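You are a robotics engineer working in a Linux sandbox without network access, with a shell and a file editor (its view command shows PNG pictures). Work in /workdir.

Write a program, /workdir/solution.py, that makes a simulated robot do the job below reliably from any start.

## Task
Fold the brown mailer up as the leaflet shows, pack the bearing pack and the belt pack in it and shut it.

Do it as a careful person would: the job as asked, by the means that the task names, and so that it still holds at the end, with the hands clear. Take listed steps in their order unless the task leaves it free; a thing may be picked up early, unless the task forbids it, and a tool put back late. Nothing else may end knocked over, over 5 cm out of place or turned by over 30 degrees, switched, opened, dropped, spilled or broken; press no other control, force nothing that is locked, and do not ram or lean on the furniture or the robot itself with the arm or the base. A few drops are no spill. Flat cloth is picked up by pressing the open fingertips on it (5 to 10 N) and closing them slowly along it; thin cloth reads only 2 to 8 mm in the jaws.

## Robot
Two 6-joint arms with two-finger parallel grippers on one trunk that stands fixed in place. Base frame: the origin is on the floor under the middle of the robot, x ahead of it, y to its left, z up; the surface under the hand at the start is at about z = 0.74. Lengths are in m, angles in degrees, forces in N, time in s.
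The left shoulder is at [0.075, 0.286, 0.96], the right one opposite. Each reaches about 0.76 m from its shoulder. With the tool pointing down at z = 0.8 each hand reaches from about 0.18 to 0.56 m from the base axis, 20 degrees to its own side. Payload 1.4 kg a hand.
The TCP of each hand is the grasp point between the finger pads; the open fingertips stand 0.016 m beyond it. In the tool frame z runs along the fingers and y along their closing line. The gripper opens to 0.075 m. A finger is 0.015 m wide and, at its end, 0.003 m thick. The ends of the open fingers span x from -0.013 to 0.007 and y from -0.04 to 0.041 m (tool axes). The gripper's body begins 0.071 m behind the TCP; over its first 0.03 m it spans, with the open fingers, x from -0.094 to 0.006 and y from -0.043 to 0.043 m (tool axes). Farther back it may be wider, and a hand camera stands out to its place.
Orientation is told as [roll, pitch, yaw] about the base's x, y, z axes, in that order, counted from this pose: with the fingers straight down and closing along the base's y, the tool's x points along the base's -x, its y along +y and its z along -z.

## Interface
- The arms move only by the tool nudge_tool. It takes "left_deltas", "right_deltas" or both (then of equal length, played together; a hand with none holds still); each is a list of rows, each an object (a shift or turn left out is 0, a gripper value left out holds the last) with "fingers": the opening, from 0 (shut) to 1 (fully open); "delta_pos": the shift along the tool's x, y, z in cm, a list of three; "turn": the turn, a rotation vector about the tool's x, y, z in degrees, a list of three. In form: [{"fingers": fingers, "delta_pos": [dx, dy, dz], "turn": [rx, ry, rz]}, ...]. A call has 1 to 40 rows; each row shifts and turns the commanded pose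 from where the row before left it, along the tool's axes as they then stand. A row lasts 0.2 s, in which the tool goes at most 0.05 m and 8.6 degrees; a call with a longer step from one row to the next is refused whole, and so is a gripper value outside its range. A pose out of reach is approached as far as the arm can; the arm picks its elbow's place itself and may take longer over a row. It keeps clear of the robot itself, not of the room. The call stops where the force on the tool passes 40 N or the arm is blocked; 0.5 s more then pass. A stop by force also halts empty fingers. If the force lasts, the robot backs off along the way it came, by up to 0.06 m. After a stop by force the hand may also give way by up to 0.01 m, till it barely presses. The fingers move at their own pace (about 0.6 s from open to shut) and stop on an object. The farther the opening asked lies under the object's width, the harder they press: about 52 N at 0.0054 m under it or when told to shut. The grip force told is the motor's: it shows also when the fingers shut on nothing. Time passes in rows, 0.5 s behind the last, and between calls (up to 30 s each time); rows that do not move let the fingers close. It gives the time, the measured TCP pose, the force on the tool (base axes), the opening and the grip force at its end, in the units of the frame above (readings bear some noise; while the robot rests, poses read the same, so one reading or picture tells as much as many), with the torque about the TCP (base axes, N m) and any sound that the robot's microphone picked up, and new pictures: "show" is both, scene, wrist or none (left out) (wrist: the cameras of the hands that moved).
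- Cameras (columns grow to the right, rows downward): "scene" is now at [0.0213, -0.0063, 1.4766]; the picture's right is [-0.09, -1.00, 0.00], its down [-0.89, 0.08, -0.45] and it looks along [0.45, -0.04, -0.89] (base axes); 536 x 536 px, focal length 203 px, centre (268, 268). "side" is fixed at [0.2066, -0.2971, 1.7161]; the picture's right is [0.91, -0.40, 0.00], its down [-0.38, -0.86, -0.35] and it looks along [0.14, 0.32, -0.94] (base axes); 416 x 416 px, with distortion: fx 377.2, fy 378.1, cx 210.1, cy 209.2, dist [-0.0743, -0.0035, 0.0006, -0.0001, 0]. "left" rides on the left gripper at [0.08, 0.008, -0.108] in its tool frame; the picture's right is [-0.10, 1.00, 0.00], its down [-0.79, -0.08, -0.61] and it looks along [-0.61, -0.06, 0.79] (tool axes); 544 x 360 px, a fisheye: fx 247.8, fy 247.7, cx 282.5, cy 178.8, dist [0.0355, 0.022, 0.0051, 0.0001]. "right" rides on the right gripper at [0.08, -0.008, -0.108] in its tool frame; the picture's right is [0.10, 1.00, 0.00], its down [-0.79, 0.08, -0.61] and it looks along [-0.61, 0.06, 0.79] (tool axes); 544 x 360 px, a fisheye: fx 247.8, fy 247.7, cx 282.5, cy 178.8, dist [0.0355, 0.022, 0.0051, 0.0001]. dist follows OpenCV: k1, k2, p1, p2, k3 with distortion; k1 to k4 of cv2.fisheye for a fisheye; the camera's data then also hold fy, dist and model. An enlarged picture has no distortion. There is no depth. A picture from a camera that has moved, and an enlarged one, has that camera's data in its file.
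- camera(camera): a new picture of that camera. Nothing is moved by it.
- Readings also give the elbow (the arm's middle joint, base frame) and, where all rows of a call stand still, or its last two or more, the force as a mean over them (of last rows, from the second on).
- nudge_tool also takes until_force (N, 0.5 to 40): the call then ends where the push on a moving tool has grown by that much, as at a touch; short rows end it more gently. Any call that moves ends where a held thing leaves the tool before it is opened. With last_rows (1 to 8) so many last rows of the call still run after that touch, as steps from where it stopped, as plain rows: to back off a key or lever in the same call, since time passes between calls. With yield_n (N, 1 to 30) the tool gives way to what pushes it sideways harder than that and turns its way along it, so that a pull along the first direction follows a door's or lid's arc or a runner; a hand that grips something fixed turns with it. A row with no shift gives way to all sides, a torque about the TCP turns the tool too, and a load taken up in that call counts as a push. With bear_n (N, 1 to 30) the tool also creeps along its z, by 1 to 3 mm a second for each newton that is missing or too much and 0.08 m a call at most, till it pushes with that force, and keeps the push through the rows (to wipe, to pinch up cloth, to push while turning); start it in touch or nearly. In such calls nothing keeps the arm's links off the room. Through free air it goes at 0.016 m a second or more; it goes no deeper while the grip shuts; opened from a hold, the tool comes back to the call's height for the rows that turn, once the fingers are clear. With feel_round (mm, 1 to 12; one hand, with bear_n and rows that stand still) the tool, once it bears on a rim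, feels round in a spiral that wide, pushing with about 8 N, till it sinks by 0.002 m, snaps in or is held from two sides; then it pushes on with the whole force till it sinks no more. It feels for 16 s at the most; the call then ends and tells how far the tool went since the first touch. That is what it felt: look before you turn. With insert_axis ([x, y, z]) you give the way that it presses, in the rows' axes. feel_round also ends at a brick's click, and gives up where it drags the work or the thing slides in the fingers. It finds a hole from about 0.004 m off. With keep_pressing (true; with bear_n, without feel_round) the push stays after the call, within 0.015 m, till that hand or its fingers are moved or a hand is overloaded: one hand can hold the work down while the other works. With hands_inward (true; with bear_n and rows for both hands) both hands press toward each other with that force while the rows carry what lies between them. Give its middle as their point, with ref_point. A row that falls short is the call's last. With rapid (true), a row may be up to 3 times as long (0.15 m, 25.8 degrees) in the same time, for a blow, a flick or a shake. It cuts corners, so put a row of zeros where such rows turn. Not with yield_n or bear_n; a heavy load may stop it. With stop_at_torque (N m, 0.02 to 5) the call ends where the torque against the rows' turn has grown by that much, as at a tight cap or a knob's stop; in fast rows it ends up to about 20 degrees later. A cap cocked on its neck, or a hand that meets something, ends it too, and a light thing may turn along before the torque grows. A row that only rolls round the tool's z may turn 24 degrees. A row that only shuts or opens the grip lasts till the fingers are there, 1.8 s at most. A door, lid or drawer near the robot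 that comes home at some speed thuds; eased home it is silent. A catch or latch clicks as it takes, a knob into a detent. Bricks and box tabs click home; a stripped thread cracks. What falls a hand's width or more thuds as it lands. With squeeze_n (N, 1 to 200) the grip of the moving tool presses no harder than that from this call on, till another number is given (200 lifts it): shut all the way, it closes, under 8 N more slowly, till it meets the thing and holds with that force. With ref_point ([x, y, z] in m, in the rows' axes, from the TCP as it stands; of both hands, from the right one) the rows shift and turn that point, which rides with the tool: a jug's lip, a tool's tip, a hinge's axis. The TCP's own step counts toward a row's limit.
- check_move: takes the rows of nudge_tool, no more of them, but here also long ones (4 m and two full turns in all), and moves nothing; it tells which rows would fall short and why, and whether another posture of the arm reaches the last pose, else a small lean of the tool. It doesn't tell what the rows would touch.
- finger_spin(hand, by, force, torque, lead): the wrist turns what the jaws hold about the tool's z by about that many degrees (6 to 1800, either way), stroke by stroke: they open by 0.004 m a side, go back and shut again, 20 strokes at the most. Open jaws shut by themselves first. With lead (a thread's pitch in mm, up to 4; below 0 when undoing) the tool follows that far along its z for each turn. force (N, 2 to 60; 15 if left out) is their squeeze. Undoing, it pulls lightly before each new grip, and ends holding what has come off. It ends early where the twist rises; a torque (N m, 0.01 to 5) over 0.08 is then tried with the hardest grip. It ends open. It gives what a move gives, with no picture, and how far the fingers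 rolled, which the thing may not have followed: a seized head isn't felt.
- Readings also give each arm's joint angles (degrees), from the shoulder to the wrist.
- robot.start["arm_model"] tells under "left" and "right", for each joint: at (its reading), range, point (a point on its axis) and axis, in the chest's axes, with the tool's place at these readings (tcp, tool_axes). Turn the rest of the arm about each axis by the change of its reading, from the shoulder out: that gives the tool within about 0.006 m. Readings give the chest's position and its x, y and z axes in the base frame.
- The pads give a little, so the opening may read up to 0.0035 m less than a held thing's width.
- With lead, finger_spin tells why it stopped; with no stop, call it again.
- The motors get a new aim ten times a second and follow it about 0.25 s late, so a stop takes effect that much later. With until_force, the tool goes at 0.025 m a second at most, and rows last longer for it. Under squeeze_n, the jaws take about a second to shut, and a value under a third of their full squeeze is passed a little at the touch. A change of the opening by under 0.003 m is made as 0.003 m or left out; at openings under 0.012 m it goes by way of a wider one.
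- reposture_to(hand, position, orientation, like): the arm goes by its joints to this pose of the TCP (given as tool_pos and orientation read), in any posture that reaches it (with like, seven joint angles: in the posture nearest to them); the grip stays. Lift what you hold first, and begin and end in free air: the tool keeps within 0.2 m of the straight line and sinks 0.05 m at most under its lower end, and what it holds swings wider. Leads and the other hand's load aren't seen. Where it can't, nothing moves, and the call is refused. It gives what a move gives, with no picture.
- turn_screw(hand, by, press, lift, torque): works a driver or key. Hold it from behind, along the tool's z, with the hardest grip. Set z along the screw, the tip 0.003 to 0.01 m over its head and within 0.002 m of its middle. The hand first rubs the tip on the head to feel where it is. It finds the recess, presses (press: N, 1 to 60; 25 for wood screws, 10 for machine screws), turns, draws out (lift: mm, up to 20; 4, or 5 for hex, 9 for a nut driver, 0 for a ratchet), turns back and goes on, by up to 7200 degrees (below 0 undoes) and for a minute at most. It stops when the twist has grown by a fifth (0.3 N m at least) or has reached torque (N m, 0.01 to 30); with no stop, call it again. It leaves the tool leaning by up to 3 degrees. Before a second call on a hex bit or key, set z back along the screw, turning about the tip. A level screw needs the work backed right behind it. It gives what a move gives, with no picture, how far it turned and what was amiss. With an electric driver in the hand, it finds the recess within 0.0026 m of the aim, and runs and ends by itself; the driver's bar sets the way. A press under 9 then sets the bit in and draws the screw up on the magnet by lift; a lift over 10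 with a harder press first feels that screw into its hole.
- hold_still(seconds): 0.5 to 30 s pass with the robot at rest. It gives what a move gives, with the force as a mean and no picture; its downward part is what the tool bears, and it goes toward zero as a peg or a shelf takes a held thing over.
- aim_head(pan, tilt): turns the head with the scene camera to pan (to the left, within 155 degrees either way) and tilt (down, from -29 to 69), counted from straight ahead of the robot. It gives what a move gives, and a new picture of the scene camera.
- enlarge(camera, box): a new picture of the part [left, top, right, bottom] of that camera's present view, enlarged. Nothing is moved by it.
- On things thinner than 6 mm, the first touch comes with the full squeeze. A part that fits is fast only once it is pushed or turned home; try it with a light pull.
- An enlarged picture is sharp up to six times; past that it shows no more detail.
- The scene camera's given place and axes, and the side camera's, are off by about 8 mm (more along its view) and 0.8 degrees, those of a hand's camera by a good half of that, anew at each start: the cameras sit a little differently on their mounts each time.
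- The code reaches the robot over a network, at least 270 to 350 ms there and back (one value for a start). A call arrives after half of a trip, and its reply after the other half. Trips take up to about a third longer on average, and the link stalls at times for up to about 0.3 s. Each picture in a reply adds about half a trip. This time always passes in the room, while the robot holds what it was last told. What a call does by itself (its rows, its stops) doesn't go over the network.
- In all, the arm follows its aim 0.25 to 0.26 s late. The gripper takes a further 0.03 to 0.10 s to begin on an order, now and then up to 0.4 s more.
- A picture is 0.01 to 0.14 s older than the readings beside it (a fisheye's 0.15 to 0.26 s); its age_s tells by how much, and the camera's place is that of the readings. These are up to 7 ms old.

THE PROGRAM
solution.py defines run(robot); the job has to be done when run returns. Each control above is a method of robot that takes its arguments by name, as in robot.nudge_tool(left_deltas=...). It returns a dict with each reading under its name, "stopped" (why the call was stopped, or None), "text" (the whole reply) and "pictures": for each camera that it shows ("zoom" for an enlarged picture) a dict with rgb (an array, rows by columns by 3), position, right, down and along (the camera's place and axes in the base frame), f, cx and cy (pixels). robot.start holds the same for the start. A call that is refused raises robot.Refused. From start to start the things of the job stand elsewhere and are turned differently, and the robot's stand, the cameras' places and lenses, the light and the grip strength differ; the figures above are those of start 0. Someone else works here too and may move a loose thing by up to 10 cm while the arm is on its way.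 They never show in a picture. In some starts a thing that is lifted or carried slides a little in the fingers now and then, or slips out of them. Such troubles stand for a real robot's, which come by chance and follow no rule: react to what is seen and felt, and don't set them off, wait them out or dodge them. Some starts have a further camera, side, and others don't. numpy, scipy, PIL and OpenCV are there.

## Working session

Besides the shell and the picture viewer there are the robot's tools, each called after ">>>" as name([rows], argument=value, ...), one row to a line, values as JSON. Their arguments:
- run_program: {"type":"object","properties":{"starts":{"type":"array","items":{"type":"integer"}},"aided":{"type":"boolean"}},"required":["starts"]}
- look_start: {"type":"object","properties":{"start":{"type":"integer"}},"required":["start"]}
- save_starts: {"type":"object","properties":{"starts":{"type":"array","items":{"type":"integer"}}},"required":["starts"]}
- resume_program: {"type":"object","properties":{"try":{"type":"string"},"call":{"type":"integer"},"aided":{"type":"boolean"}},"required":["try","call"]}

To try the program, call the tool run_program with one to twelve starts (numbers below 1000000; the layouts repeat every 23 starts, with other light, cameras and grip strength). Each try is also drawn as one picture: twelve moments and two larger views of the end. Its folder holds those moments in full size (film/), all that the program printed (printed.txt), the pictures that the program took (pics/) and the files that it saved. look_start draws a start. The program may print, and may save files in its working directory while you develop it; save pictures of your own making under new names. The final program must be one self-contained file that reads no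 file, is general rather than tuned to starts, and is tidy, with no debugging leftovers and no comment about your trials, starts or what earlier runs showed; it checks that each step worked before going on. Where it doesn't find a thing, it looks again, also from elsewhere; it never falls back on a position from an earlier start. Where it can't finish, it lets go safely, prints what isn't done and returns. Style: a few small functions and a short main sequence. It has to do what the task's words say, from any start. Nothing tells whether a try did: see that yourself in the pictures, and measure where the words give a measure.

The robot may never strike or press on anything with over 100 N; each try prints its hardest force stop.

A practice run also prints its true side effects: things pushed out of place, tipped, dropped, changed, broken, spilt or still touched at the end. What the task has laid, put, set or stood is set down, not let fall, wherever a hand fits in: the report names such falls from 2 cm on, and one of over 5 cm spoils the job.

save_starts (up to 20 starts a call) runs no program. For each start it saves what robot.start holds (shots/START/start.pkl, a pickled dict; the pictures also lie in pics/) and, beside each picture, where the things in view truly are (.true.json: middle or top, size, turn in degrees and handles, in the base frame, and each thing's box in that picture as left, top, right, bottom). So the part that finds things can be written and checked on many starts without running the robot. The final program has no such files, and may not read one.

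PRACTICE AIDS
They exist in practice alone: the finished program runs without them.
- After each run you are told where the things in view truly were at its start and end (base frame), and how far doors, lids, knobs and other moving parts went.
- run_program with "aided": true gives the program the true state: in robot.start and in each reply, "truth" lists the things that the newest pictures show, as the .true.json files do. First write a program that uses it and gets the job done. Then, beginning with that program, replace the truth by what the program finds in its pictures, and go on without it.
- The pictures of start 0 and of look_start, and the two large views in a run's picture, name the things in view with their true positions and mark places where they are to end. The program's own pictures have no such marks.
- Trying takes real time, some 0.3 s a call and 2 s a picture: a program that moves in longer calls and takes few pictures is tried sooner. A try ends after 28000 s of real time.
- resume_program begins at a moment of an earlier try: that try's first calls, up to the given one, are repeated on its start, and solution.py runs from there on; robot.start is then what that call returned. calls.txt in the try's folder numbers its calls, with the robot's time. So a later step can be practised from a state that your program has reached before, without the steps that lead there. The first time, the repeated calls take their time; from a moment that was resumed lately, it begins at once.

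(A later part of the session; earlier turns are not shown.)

```bash
cd /workdir && cat src/10_base.py src/20_arm.py src/40_cell.py
```

```text
"""Folds the brown mailer as its leaflet shows, packs the two packs and shuts the lid.

Lengths are in mm, angles in degrees, forces in N.  The box frame has its origin on the table under the
middle of the box's floor, X to the box's right, Y toward its lid and Z up.  A side is +1 (right) or -1 (left).
"""
import copy
import re
from collections import namedtuple

import cv2
import numpy as np
from scipy.ndimage import map_coordinates
from scipy.optimize import least_squares
from scipy.spatial.transform import Rotation

X, Y, Z = np.eye(3)
RIGHT, LEFT = 1, -1
SIDES = (RIGHT, LEFT)


class Failed(Exception):
    """A step that could not be done."""


def vec(*values):
    return np.array(values, float)


def unit(v):
    return v / np.maximum(np.linalg.norm(v, axis=-1, keepdims=True), 1e-9)


def dot(a, b):
    return (a * b).sum(-1)


def spin(rotation_vector):
    return cv2.Rodrigues(np.radians(np.asarray(rotation_vector, float)))[0]


def spin_of(matrix):
    return Rotation.from_matrix(matrix).as_rotvec(degrees=True)


def sin(angle):
    return np.sin(np.radians(angle))


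def cos(angle):
    return np.cos(np.radians(angle))


def bearing(x, y):
    return np.degrees(np.arctan2(y, x))


def wrap(angle):
    return (angle + 180) % 360 - 180


# ---------------------------------------------------------------- the mailer

CARD = 3.0
Panel = namedtuple('Panel', 'parent hinge axis outline')


def blank_panels():
    """The die line.  A panel is named by its kind, and by its side too if it comes in a pair."""
    def whole(half):
        return np.array(half + [(-x, y) for x, y in half[::-1]], float)

    def strip(x0, y0, x1, y1):
        return [(x0, -y0), (x1, -y1), (x1, y1), (x0, y0)]

    ear = [(85, 54.5), (129.5, 55), (133.4, 58.5), (133, 90.6), (110, 106.5), (85, 107.5)]
    wing = [(77, 113), (82, 113), (89, 116), (103, 126), (115.5, 140), (125.8, 156), (125.7, 188.5), (77, 205.7)]
    inner = [(153.1, 49.5), (208, 46.5), (208, 37), (210.6, 35.5), (210.6, 18.5), (208, 17)]
    panels = {
        'floor': Panel(None, 0 * X, X, whole([(88.2, -52.5), (88.2, 52.5)])),
        'front': Panel('floor', -52.5 * Y, -X, whole([(85, -52.5), (85, -110), (10.5, -110), (7.5, -102.5), (1, -99.5)])),
        'back': Panel('floor', 52.5 * Y, X, whole([(85, 52.5), (85, 110.5)])),
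        'lid': Panel('back', 110.5 * Y, X, whole([(77, 110.5), (77, 212.2)])),
        'tuck': Panel('lid', 212.2 * Y, X, whole([(72.5, 212.2), (72.5, 243), (70, 253), (62, 262), (52, 264.5)]))}
    for side in SIDES:
        for kind, parent, hinge, outline in (
                ('front ear', 'front', 85, [(x, -y) for x, y in ear]),
                ('back ear', 'back', 85, ear),
                ('wing', 'lid', 77, wing),
                ('outer', 'floor', 88.2, strip(88.2, 53.5, 146.3, 53.5)),
                ('rim', ('outer', side), 146.3, strip(146.3, 49.5, 153.1, 49.5)),
                ('inner', ('rim', side), 153.1, inner + [(x, -y) for x, y in inner[::-1]])):
            panels[kind, side] = Panel(parent, side * hinge * X, -side * Y, np.array(outline) * (side, 1.0))
    return panels


def border(outline, spacing=4):
    """Points along an outline and the outward normal at each."""
    turning = np.sign(cv2.contourArea(outline.astype('float32'), True))
    points, normals = [], []
    for a, b in zip(outline, np.roll(outline, -1, 0)):
        count = int(np.linalg.norm(b - a) / spacing)
        points += [[*(a + (b - a) * (i + 0.5) / count), 0] for i in range(count)]
        normals += [turning * unit(vec(b[1] - a[1], a[0] - b[0], 0))] * count
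    return np.array(points), np.array(normals)


def stencil(outline):
    mask = np.zeros((1200, 1200), 'uint8')
    return cv2.fillPoly(mask, [np.round(outline * 2 + 600).astype('int32')], 1).astype(bool)


def within(name, points):
    """Which points of the die line's plane lie on a panel."""
    u, v = np.clip(points[:, :2] * 2 + 600.5, 0, 1199).astype(int).T
    return STENCILS[name][v, u]


PANELS = blank_panels()
BORDERS = {name: border(panel.outline) for name, panel in PANELS.items()}
STENCILS = {name: stencil(panel.outline) for name, panel in PANELS.items()}
IS_CUT = np.concatenate([~np.any([within(other, points + 0.9 * normals) for other in PANELS if other != name], 0)
                         for name, (points, normals) in BORDERS.items()])
LATCHED = {'front': 90, 'back': 90, 'front ear': 90, 'back ear': 90, 'outer': 90, 'rim': 81, 'inner': 99}
WING_REST = 103                 # where a wing stays after it was pressed flat
MIDDLE = vec(0, 45, 0)          # the flat blank's centre of mass


class Box:
    """Where the mailer lies, the direction of its Y, and how far each crease is folded."""

    def __init__(self, origin, heading, folds=None):
        self.origin, self.heading, self.folds = np.array(origin, float), heading, dict(folds or {})
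        self.axes = spin((heading - 90) * Z)

    def point(self, local):
        return self.origin + np.asarray(local) @ self.axes.T

    def local(self, point):
        return (np.asarray(point) - self.origin) @ self.axes

    def changed(self, shift=(0, 0, 0), folds=None):
        """A copy, shifted by x, y and a turn, with some folds replaced."""
        return Box(self.origin + (*shift[:2], 0), self.heading + shift[2], {**self.folds, **(folds or {})})

    def is_settled(self, name):
        """Whether a crease's angle is known for good: it is held by a side wall's tabs, or is that of a folded wing."""
        kind, sides = (name, SIDES) if isinstance(name, str) else (name[0], name[1:])
        if kind == 'wing':
            return self.folds.get(name) == WING_REST
        return kind in LATCHED and any(self.folds.get(('inner', side)) == LATCHED['inner'] for side in sides)

    def frames(self):
        """For each panel, the map from the die line to its mid-plane in the base frame."""
        frames = {None: (self.axes, self.origin + CARD / 2 * Z)}
        for name, panel in PANELS.items():
            axes, origin = frames[panel.parent]
            fold = spin(panel.axis * self.folds.get(name, 0))
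            frames[name] = axes @ fold, origin + axes @ (panel.hinge - fold @ panel.hinge)
        del frames[None]
        return frames

    def edges(self):
        """Points on all panels' borders, their outward normals and their panels' normals."""
        parts = [(BORDERS[name][0] @ axes.T + origin, BORDERS[name][1] @ axes.T, np.tile(axes[:, 2], (len(BORDERS[name][0]), 1)))
                 for name, (axes, origin) in self.frames().items()]
        return [np.vstack(part) for part in zip(*parts)]

    def middle(self):
        """About where the centre of mass lies, in the box frame."""
        return MIDDLE * (1 + 2 * cos(self.folds.get('back', 0))) / 3

    def first_hit(self, eye, points):
        """At what share of the way from the eye to each point the card is met (inf for never)."""
        nearest = np.full(len(points), np.inf)
        for name, (axes, origin) in self.frames().items():
            start, rays = (eye - origin) @ axes, (points - eye) @ axes
            share = -start[2] / (rays[:, 2] + 1e-9)
            nearest = np.where(within(name, start + rays * share[:, None]) & (share > 0), np.minimum(nearest, share), nearest)
        return nearest


# ---------------------------------------------------------------- the arms

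LIMITS = vec([-148, 173], [-88, 118], [2, 175], [-88, 88], [2, 178], [-118, 118])
UPPER_ARM, FOREARM, FOREARM_BEND, WRIST, HAND, HAND_OFFSET, TIP = 264, 252.3, 13.76, 74, 182.3, 44, 16
MOTOR_GIVE = np.degrees(0.001 / vec(60, 60, 50, 10, 10, 10))    # degrees per N mm; this shows in the readings
WRIST_GIVE = vec(0, 0, 0, 0.0012, 0.0012, 0.0012)               # degrees per N mm; this does not
FRICTION_LAG = vec(0.28, 0.3, 0.28, 0.7, 0.75, 0.75)            # by which an unloaded joint trails its command
LOAD_FRICTION = 0.12
WEIGHTS = vec(0, 26, 20, 9.8, 9.8, 9.8)                         # what each joint carries, reckoned at the hand
BACKLASH = 0.1
TRUNK_CORNER = vec(140, 0, 855)                                 # the upper edge of its front
POINTING_DOWN = np.diag([-1.0, 1.0, -1.0])
NO_FORCE = np.zeros(3)
Way = namedtuple('Way', 'tip tool force grip', defaults=(NO_FORCE, None))


def tool(sail=0, back=0, out=0):
    """The right hand's axes in the box frame.  The fingers' slanted edge (the sail) first points along Y;
    the hand then leans back toward -Y and out toward X, and the whole is turned about Z by `sail`."""
    return spin(sail * Z) @ spin(out * Y) @ spin(back * X) @ spin(90 * Z) @ POINTING_DOWN


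class Arm:
    """Kinematics of one arm, with its errors of build, and the pose that it was last told."""

    def __init__(self, side):
        self.side, self.name = side, 'right' if side == RIGHT else 'left'
        self.shoulder = vec(60, -300 * side, 960)
        self.errors = np.zeros((6, 3))      # six joint zeros, base shift and turn, camera shift and turn
        self.friction, self.going = FRICTION_LAG.copy(), np.zeros(6)
        self.as_read = self.joints = self.opening = self.command = self.aim = self.turning_point = None

    def forward(self, q):
        """The fingertips' nominal place, the tool's axes, and the joints' torques for a force at a point.  Takes arrays too."""
        swing, lift, elbow, bend, yaw, roll = np.moveaxis(q, -1, 0)[..., None]
        out, across = cos(swing) * X + self.side * sin(swing) * Y, cos(swing) * Y - self.side * sin(swing) * X
        upper_arm, forearm, along, ahead = (sin(angle) * out + cos(angle) * Z for angle in (
            lift, lift + elbow - FOREARM_BEND, lift + elbow + bend, lift + elbow + bend + 90))
        joints = np.cumsum([self.shoulder + 0 * out, 20 * out, UPPER_ARM * upper_arm, FOREARM * forearm, WRIST * along, 0 * out], 0)
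        yaw, roll = self.side * (yaw - 90), self.side * roll
        unrolled, tool_z = cos(yaw) * across + sin(yaw) * along, cos(yaw) * along - sin(yaw) * across
        tool_x, tool_y = cos(roll) * ahead + sin(roll) * unrolled, cos(roll) * unrolled - sin(roll) * ahead
        joint_axes = np.array([self.side * Z + 0 * out, across, across, across, self.side * ahead, self.side * tool_z])
        return (joints[-1] + HAND * tool_z + HAND_OFFSET * tool_x, np.stack([tool_x, tool_y, tool_z], -1),
                lambda force, point: np.moveaxis(dot(np.cross(joint_axes, point - joints), force), 0, -1))

    def inverse(self, tip, axes):
        """The joint angles for a pose, or for an array of poses."""
        tool_x, tool_y, tool_z = np.moveaxis(axes, -1, 0)
        wrist = tip - HAND * tool_z - HAND_OFFSET * tool_x - self.shoulder
        out = unit(wrist * (1, 1, 0))
        pitch = bearing(tool_z[..., 2], dot(tool_z, out)) % 360
        yaw = np.degrees(np.arcsin(np.clip(dot(tool_z, np.cross(Z, out)), -1, 1)))
        unrolled = cos(pitch)[..., None] * out - sin(pitch)[..., None] * Z
        roll = bearing(dot(unrolled, tool_x), -dot(unrolled, tool_y))
        r, z = dot(wrist, out) - 20 - WRIST * sin(pitch), wrist[..., 2] - WRIST * cos(pitch)
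        elbow = np.degrees(np.arccos(np.clip((r * r + z * z - UPPER_ARM ** 2 - FOREARM ** 2) / (2 * UPPER_ARM * FOREARM), -1, 1)))
        lift = bearing(z, r) - bearing(UPPER_ARM + FOREARM * cos(elbow), FOREARM * sin(elbow))
        elbow += FOREARM_BEND
        return np.stack([self.side * bearing(out[..., 0], out[..., 1]), lift, elbow, pitch - lift - elbow,
                         90 - self.side * yaw, self.side * roll], -1)

    def torques(self, q, force=NO_FORCE):
        """The joints' torques from the arm's weight, and for a push of the fingertips."""
        tip, axes, torques = self.forward(q)
        return WEIGHTS * torques(-Z, tip - axes @ vec(35, 0, 140)), torques(force, tip)

    def give(self, q, force):
        """By how much the soft joints give under a push of the fingertips."""
        return (MOTOR_GIVE + WRIST_GIVE) * self.torques(q, force)[1]

    def sag(self, q):
        return WRIST_GIVE * self.torques(q)[0]

    def lag(self, q, force=NO_FORCE):
        weight, push = self.torques(q, force)
        return self.friction + LOAD_FRICTION * MOTOR_GIVE * abs(weight - push)

    def pose(self, q=None, errors=None):
        """Where the fingertips and the tool truly are at these joint readings."""
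        q, errors = self.joints if q is None else q, self.errors if errors is None else errors
        tip, axes, _ = self.forward(q + errors[:2].ravel() + self.sag(q))
        tilt = spin(errors[3])
        return self.shoulder + errors[2] + tilt @ (tip - self.shoulder), tilt @ axes

    def solve(self, way):
        tilt = spin(-self.errors[3])
        q = self.inverse(self.shoulder + tilt @ (way.tip - self.shoulder - self.errors[2]), tilt @ way.tool)
        return q - self.errors[:2].ravel() - self.sag(q)

    def outline(self, way, q):
        """Outermost points of the hand, its camera and the wrist."""
        width = 37 + (self.opening if way.grip is None else way.grip) / 2
        points = [way.tip + way.tool @ vec(*point) for point in (
            (0, 0, 0), (-81, width, -86), (-81, -width, -86), (6, width, -86), (6, -width, -86), (100, 0, -128), (-HAND_OFFSET, 0, -HAND))]
        pitch = q[..., 1:4].sum(-1, keepdims=True)
        return np.array(points + [points[-1] - WRIST * (sin(pitch) * unit((points[-1] - self.shoulder) * (1, 1, 0)) + cos(pitch) * Z)])

    def from_trunk(self, tip, axes, grip):
        """How far the hand keeps from the trunk, as the robot reckons it."""
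        width = 12 + (self.opening if grip is None else grip) / 2
        balls = vec([101, 0, -146, 24], [-86, width, -79, 41], [-86, -width, -79, 41], [-20, 17, -69, 73], [-20, -17, -69, 73],
                    [-47, 0, -137, 58], [-HAND_OFFSET, 0, -HAND, 52])
        x, _, z = np.moveaxis((tip - TRUNK_CORNER)[..., None] + axes @ balls[:, :3].T, -2, 0)
        return np.min(np.where(z > 0, np.hypot(np.maximum(x, 0), z), x) - balls[:, 3], -1)

    def margin(self, way):
        """What the arm has to spare at a pose: degrees to a joint's limit, or steps of 3 mm to its full stretch or the trunk."""
        q = self.inverse(way.tip, way.tool)
        told = self.forward(q + self.give(q, way.force)) if np.any(way.force) else way
        stretch = (UPPER_ARM + FOREARM) * (cos(6) - cos((q[..., 2] - FOREARM_BEND) / 2))
        return np.min([np.minimum(q - LIMITS[:, 0], LIMITS[:, 1] - q).min(-1), stretch / 3, self.from_trunk(*told[:2], way.grip) / 3], 0)

    def read(self, reading):
        axes = Rotation.from_euler('xyz', reading[self.name + '_orientation'], degrees=True).as_matrix() @ POINTING_DOWN
        self.as_read = 1000 * vec(*reading[self.name + '_tool_pos']) + TIP * axes[:, 2], axes
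        self.joints = self.inverse(*self.as_read) - BACKLASH * self.going
        self.opening = 1000 * reading[self.name + '_opening']

    def steps(self, ways, pace):
        """The poses, one for each row, on straight lines through the ways."""
        steps, last = [], self.aim
        for way in ways:
            turn, swing = spin_of(last.tool.T @ way.tool), abs(self.inverse(*way[:2]) - self.inverse(*last[:2]))[:5].max()
            count = int(np.ceil(max(max(np.linalg.norm(way.tip - last.tip), 4.5 * swing) / pace, np.linalg.norm(turn) / 7,
                                    np.linalg.norm(way.force - last.force) / 4, 1)))
            steps += [Way(last.tip + (way.tip - last.tip) * share, last.tool @ spin(turn * share),
                          last.force + (way.force - last.force) * share, way.grip)
                      for share in np.arange(1, count + 1) / count]
            last = way
        return steps

    def glide(self, way):
        """The poses, one for each row, on a straight line in joint space."""
        start, end = self.solve(self.aim), self.solve(way)
        poses = [self.pose(start + (end - start) * share) for share in np.linspace(0, 1, 9)]
        count = 1 + int(8 * max(max(np.linalg.norm(b[0] - a[0]) / 44, np.linalg.norm(spin_of(a[1].T @ b[1])) / 7.8)
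                                for a, b in zip(poses, poses[1:])))
        return [Way(*self.pose(start + (end - start) * i / count), grip=way.grip) for i in range(1, count)] + [way]

    def rows(self, steps):
        """Rows for the steps, each with the state after it.  The command leads each joint by its friction
        and by what the soft joint gives under the step's force."""
        rows, (point, axes), going, turning_point = [], self.command, self.going, self.turning_point
        for step in steps:
            q = self.solve(step)
            moving = (abs(q - turning_point) > 0.3) | ((q - turning_point) * going > 0)
            going, turning_point = np.where(moving, np.sign(q - turning_point), going), np.where(moving, q, turning_point)
            told = q + going * self.lag(q, step.force) + self.give(q, step.force)
            tip, new_axes, _ = self.forward(np.clip(told, LIMITS[:, 0] + 1, LIMITS[:, 1] - 1))
            shift, turn = (tip - TIP * new_axes[:, 2] - point) @ axes, spin_of(axes.T @ new_axes)
            share = 1 / max(1, np.linalg.norm(shift) / 49, np.linalg.norm(turn) / 8.5)
            point, axes = point + axes @ shift * share, axes @ spin(turn * share)
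            row = {'delta_pos': list(shift * share / 10), 'turn': list(turn * share)}
            rows.append((row if step.grip is None else {**row, 'fingers': step.grip / 75}, ((point, axes), step, going, turning_point)))
        return rows

    def learn_lag(self, travel):
        """After a move through free air, notes how far the joints that moved have stayed behind."""
        point, axes = self.command
        behind = self.inverse(point + TIP * axes[:, 2], axes) - self.joints
        self.friction += 0.3 * np.clip(behind * self.going - self.lag(self.joints), -0.5, 0.5) * (travel * self.going > 1.5)


# ---------------------------------------------------------------- the robot

OPEN, SHUT = 75, 0


class Cell:
    """The robot, and what is known of the table and the mailer."""

    def __init__(self, robot):
        self.robot, self.reading = robot, robot.start
        self.arms = {side: Arm(side) for side in SIDES}
        self.head, self.head_errors = View(robot.start['pictures']['scene']), np.zeros((2, 3))
        self.box = self.table = None
        self.sightings, self.sounds, self.packs = [], [], {}
        self.note(robot.start)

    def note(self, reading):
        self.reading = reading
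        self.sounds += re.findall('heard: (.*)', reading['text'])
        for arm in self.arms.values():
            arm.read(reading)

    def play(self, steps, settle=1, **options):
        """Runs the steps of one or both arms.  Card that gives way in the fingers stops a call; the rest then follows."""
        done, count = 0, max(map(len, steps.values())) + settle
        while done < count:
            plans = {self.arms[side]: self.arms[side].rows((part + part[-1:] * count)[done:min(count, done + 40)]) for side, part in steps.items()}
            self.note(self.robot.nudge_tool(**{arm.name + '_deltas': [row for row, _ in plan] for arm, plan in plans.items()}, **options))
            stopped = self.reading['stopped'] or ''
            gave_way = re.search(r'row (\d+).*left the tool', stopped)
            if not gave_way and (stopped or 'short' in self.reading['text']):
                self.withdraw()
                raise Failed(f'a move was cut short: {stopped or "out of reach"}')
            ran = int(gave_way[1]) if gave_way else min(40, count - done)
            for arm, plan in plans.items():
                arm.command, arm.aim, arm.going, arm.turning_point = plan[ran - 1][1]
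            for side, arm in self.arms.items() if gave_way else ():
                tip, axes = arm.as_read
                arm.command, steps = (tip - TIP * axes[:, 2], axes), {side: [arm.aim], **steps}
            done += ran

    def check_reach(self, side, ways):
        if min(self.arms[side].margin(way) for way in ways) < 0:
            raise Failed(f'the {self.arms[side].name} hand cannot reach its work')

    def move(self, side, *ways, pace=25, braced=False, **options):
        """Moves a hand along straight lines.  If braced, the other hand pushes back as hard as this one pushes."""
        self.check_reach(side, ways)
        steps = {side: self.arms[side].steps(ways, pace)}
        if braced:
            steps[-side] = [self.arms[-side].aim._replace(force=step.force * (-1, -1, 0)) for step in steps[side]]
        self.play(steps, **options)

    def fly(self, goals):
        """Moves hands through free air, each by its ways in turn."""
        steps, starts = {}, {}
        for side, ways in goals.items():
            self.check_reach(side, ways)
            arm, steps[side] = copy.copy(self.arms[side]), []
            for way in ways:
                steps[side] += arm.glide(way)
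                arm.aim = way
            starts[side] = arm.solve(steps[side][-3:][0]) if len(steps[side]) > 2 else arm.joints
        self.play(steps, settle=2)
        for side, start in starts.items():
            self.arms[side].learn_lag(self.arms[side].joints - start)

    def parking(self, side):
        return Way(vec(225, -300 * side, 930), POINTING_DOWN)

    def park(self, *sides):
        self.fly({side: [self.parking(side)._replace(grip=SHUT)] for side in sides})

    def repose(self, side):
        """Sends a hand to its parking pose by its joints, which also makes its command known."""
        arm, way = self.arms[side], self.parking(side)
        like = list(arm.solve(way))
        self.note(self.robot.reposture_to(hand=arm.name, position=list((way.tip + TIP * Z) / 1000), orientation=[0, 0, 0],
                                          like=like[:2] + [0] + like[2:]))
        arm.command, arm.aim = (way.tip + TIP * Z, way.tool), Way(*arm.pose())
        arm.going, arm.turning_point = np.zeros(6), arm.joints

    def withdraw(self):
        """Lets go, draws both hands back along their fingers and parks them, wherever they were stopped."""
        for side, arm in self.arms.items():
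            tip = arm.pose()[0]
            if tip[2] < 960 and np.linalg.norm(tip - self.parking(side).tip) > 60:
                holding = 1 < arm.opening < 60 and self.reading[arm.name + '_grasp_force'] > 4
                rows = [{'fingers': min(arm.opening + 45, OPEN) / OPEN}] * 4 * holding + [{'delta_pos': [0, 0, -2.5]}] * 7
                self.note(self.robot.nudge_tool(**{arm.name + '_deltas': rows}))
        for side in SIDES:
            self.repose(side)

    def look(self, point, radius):
        """An enlarged picture from the head, of a ball round the point."""
        self.head.correct(self.head_errors)
        centre, half = self.head.project(point), radius * self.head.lens['f'] / ((point - self.head.eye) @ self.head.axes[:, 2])
        corners = np.clip(np.r_[centre - half, centre + half], 0, 2 * self.head.lens['cx'])
        return View(self.robot.enlarge(camera='scene', box=[int(c) for c in corners])['pictures']['zoom']).correct(self.head_errors)

    def overview(self):
        return View(self.robot.camera(camera='scene')['pictures']['scene']).correct(self.head_errors)

    def track(self, *creases, alone=False):
        """Looks where the mailer is now and how far the named creases are folded; searches for it if it was moved."""
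        for attempt in range(3):
            guess = search_mailer(self.overview(), self.box, 60)[1] if attempt else self.box
            found = fit_mailer(self.look(guess.point((0, 30, 20)), 260), guess, creases, alone)
            if found:
                self.box = found
                return
        raise Failed('the mailer is not where, or not folded as, it should be')

    def look_from_hand(self, side):
        arm = self.arms[side]
        return View(self.robot.camera(camera=arm.name)['pictures'][arm.name], arm).correct(arm.errors)


def placed(frame, side, way):
    """A way given in a box's frame for the right hand, in the base frame; mirrored if it is for the left."""
    mirror = frame.axes * (side, 1, 1)
    return Way(frame.origin + mirror @ way.tip, mirror @ way.tool * (1, side, 1), mirror @ way.force, way.grip)


class Rehearsal:
    """Stands in for a hand and only notes the ways that it is sent."""

    def __init__(self, side, frame):
        self.side, self.frame, self.ways = side, frame, []

    def note(self, ways):
        for way in ways:
            self.ways.append(way._replace(grip=self.ways[-1].grip) if way.grip is None and self.ways else way)

    def fly(self, *ways):
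        self.note(ways)

    def move(self, *ways, **manner):
        self.note(ways)

    def park(self):
        pass

    def look(self, *kinds):
        pass

    def check_grip(self, layers):
        pass

    def heard(self, sound):
        return False

    def crease(self, kind):
        return kind if kind in PANELS else (kind, self.side)

    def fold(self, kind):
        return self.frame.folds.get(self.crease(kind), 0)

    def assume(self, folds):
        """Notes how some creases on this hand's side must stand now."""
        self.frame.folds.update({self.crease(kind): angle for kind, angle in folds.items()})

    def press(self, point, axes, force, grip):
        """Comes down on a point and presses on it."""
        self.fly(Way(point + 40 * Z, axes, grip=grip))
        self.move(Way(point + 10 * Z, axes), Way(point, axes), Way(point, axes), Way(point, axes, -force * Z), pace=12)

    def pinch(self, *ways):
        self.move(*ways, ways[-1]._replace(grip=SHUT))
        self.check_grip(1)

    def back_off(self, distance=70):
        tip, axes, *_ = self.ways[-1]
        self.move(Way(tip, axes), Way(tip - distance * axes[:, 2], axes))

    def leave(self, distance=70):
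        self.back_off(distance)
        self.park()


class Hand(Rehearsal):
    """A hand at work.  Its ways are written as for the right hand, in the mailer's frame or another."""

    def __init__(self, cell, side, frame=None):
        super().__init__(side, frame or cell.box)
        self.cell, self.arm, self.sounds_before = cell, cell.arms[side], len(cell.sounds)

    def placed(self, ways):
        self.note(ways)
        return [placed(self.frame, self.side, way) for way in ways]

    def fly(self, *ways):
        self.cell.fly({self.side: self.placed(ways)})

    def move(self, *ways, **manner):
        self.cell.move(self.side, *self.placed(ways), **manner)

    def check_grip(self, layers):
        if not -2.2 < self.arm.opening - layers * CARD < 1.5 * layers ** 2:
            raise Failed(f'the {self.arm.name} hand does not hold the card as it should')

    def park(self):
        self.cell.park(self.side)

    def look(self, *kinds):
        """Sets the frame anew where the mailer is seen now.  The named creases on this hand's side may have changed."""
        self.cell.track(*map(self.crease, kinds), alone=True)
        self.frame = self.cell.box

    def assume(self, folds):
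        super().assume(folds)
        self.cell.box.folds.update({self.crease(kind): angle for kind, angle in folds.items()})

    def heard(self, sound):
        """Whether a sound was heard since this hand began its work."""
        return any(sound in text for text in self.cell.sounds[self.sounds_before:])

    def miss(self):
        """How far the fingertips are from where they were sent."""
        return (self.arm.pose()[0] - self.arm.aim.tip) @ self.frame.axes * (self.side, 1, 1)
```

>>> resume_program(try="081_start4", call=217, aided=true)

```text
start 4: the program ran to its end; ended at 763 s after 47 calls; force stops 0; side effects: none; picture: runs/086_start4/film.png
truly, at the start (base frame, m): brown mailer middle [0.427, -0.028, 0.741], turned -148.0 degrees; bearing pack middle [0.457, 0.254, 0.748], turned 90.0 degrees; brown mailer inside top [0.43, -0.032, 0.743], turned -148.0 degrees; belt pack middle [0.4, -0.311, 0.748], turned -91.0 degrees; silicone sock middle [0.273, 0.498, 0.75], turned -90.0 degrees; brown mailer right back ear middle [0.379, -0.154, 0.741], turned to 0.0 degrees (shut 90.0, open 0.0); brown mailer right lid wing middle [0.431, -0.218, 0.741], turned to 0.0 degrees (shut 90.0, open 0.0); brown mailer right inner wall middle [0.274, -0.125, 0.741], turned to 0.0 degrees (shut 90.0, open 0.0); brown mailer right wall top middle [0.301, -0.108, 0.741], turned to 0.0 degrees (shut 90.0, open 0.0); brown mailer right outer wall middle [0.328, -0.091, 0.741], turned to -0.0 degrees (shut 90.0, open 0.0); brown mailer back wall middle [0.471, -0.097, 0.741], turned to -0.0 degrees (shut 90.0, open 0.0); brown mailer lid middle [0.514, -0.165, 0.741], turned to -0.0 degrees (shut 90.0, open 0.0); scrap tray middle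 [0.513, 0.368, 0.751], turned -90.0 degrees; brown mailer right front ear middle [0.293, -0.018, 0.741], turned to -0.0 degrees (shut 90.0, open 0.0); brown mailer tuck flap middle [0.554, -0.229, 0.741], turned to -0.0 degrees (shut 90.0, open 0.0); brown mailer front wall middle [0.384, 0.04, 0.741], turned to 0.0 degrees (shut 90.0, open 0.0)
truly, at the end (base frame, m): brown mailer middle [0.383, 0.046, 0.741], turned -85.0 degrees; bearing pack middle [0.327, 0.409, 0.748], turned -123.0 degrees; brown mailer inside top [0.387, 0.046, 0.743], turned -85.0 degrees; belt pack middle [0.281, -0.362, 0.748], turned -86.0 degrees; brown mailer left inner wall middle [0.369, 0.227, 0.743], turned to 0.3 degrees (shut 90.0, open 0.0); brown mailer left front ear middle [0.342, 0.13, 0.773], turned to 82.8 degrees (shut 90.0, open 0.0); brown mailer left lid wing middle [0.428, 0.148, 0.85], turned to -0.0 degrees (shut 90.0, open 0.0); brown mailer left wall top middle [0.371, 0.195, 0.742], turned to 0.5 degrees (shut 90.0, open 0.0); silicone sock middle [0.273, 0.498, 0.75], turned -90.0 degrees; brown mailer left outer wall middle [0.374, 0.163, 0.742], turned to 0.6 degrees (shut 90.0, open 0.0); brown mailer left back ear middle [0.41, 0.138, 0.772], turned to 77.8 degrees (shut 90.0, open 0.0); brown mailer right wall top middle [0.393, -0.079, 0.79], turned to 26.6 degrees (shut 90.0, open 0.0); brown mailer tuck flap middle [0.424, 0.049, 0.925], turned to 0.7 degrees (shut 90.0, open 0.0); brown mailer right inner wall middle [0.391, -0.054, 0.804], turned to 80.4 degrees (shut 90.0, open 0.0); brown mailer front wall middle [0.326, 0.041, 0.77], turned to 79.9 degrees (shut 90.0, open 0.0); brown mailer right front ear middle [0.356, -0.044, 0.773], turned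 to 84.1 degrees (shut 90.0, open 0.0)
truly, parts that move: brown mailer right back ear turns from 90 (shut) to 0 (open) degrees: 0 at the start, 0 to 92 on the way, 81 at the end; brown mailer right lid wing turns from 90 (shut) to 0 (open) degrees: 0 at the start, -0.5 to 0 on the way, -0.5 at the end; brown mailer right inner wall turns from 90 (shut) to 0 (open) degrees: 0 at the start, 0 to 138.2 on the way, 80.4 at the end; brown mailer right wall top turns from 90 (shut) to 0 (open) degrees: 0 at the start, -9 to 72 on the way, 26.6 at the end; brown mailer right outer wall turns from 90 (shut) to 0 (open) degrees: -0 at the start, -0 to 90.5 on the way, 51.8 at the end; brown mailer back wall turns from 90 (shut) to 0 (open) degrees: -0 at the start, -0 to 87.4 on the way, 83 at the end; brown mailer lid turns from 90 (shut) to 0 (open) degrees: -0 at the start, -0 to 15.7 on the way, 15.3 at the end; brown mailer right front ear turns from 90 (shut) to 0 (open) degrees: -0 at the start, -0 to 90 on the way, 84.1 at the end
```

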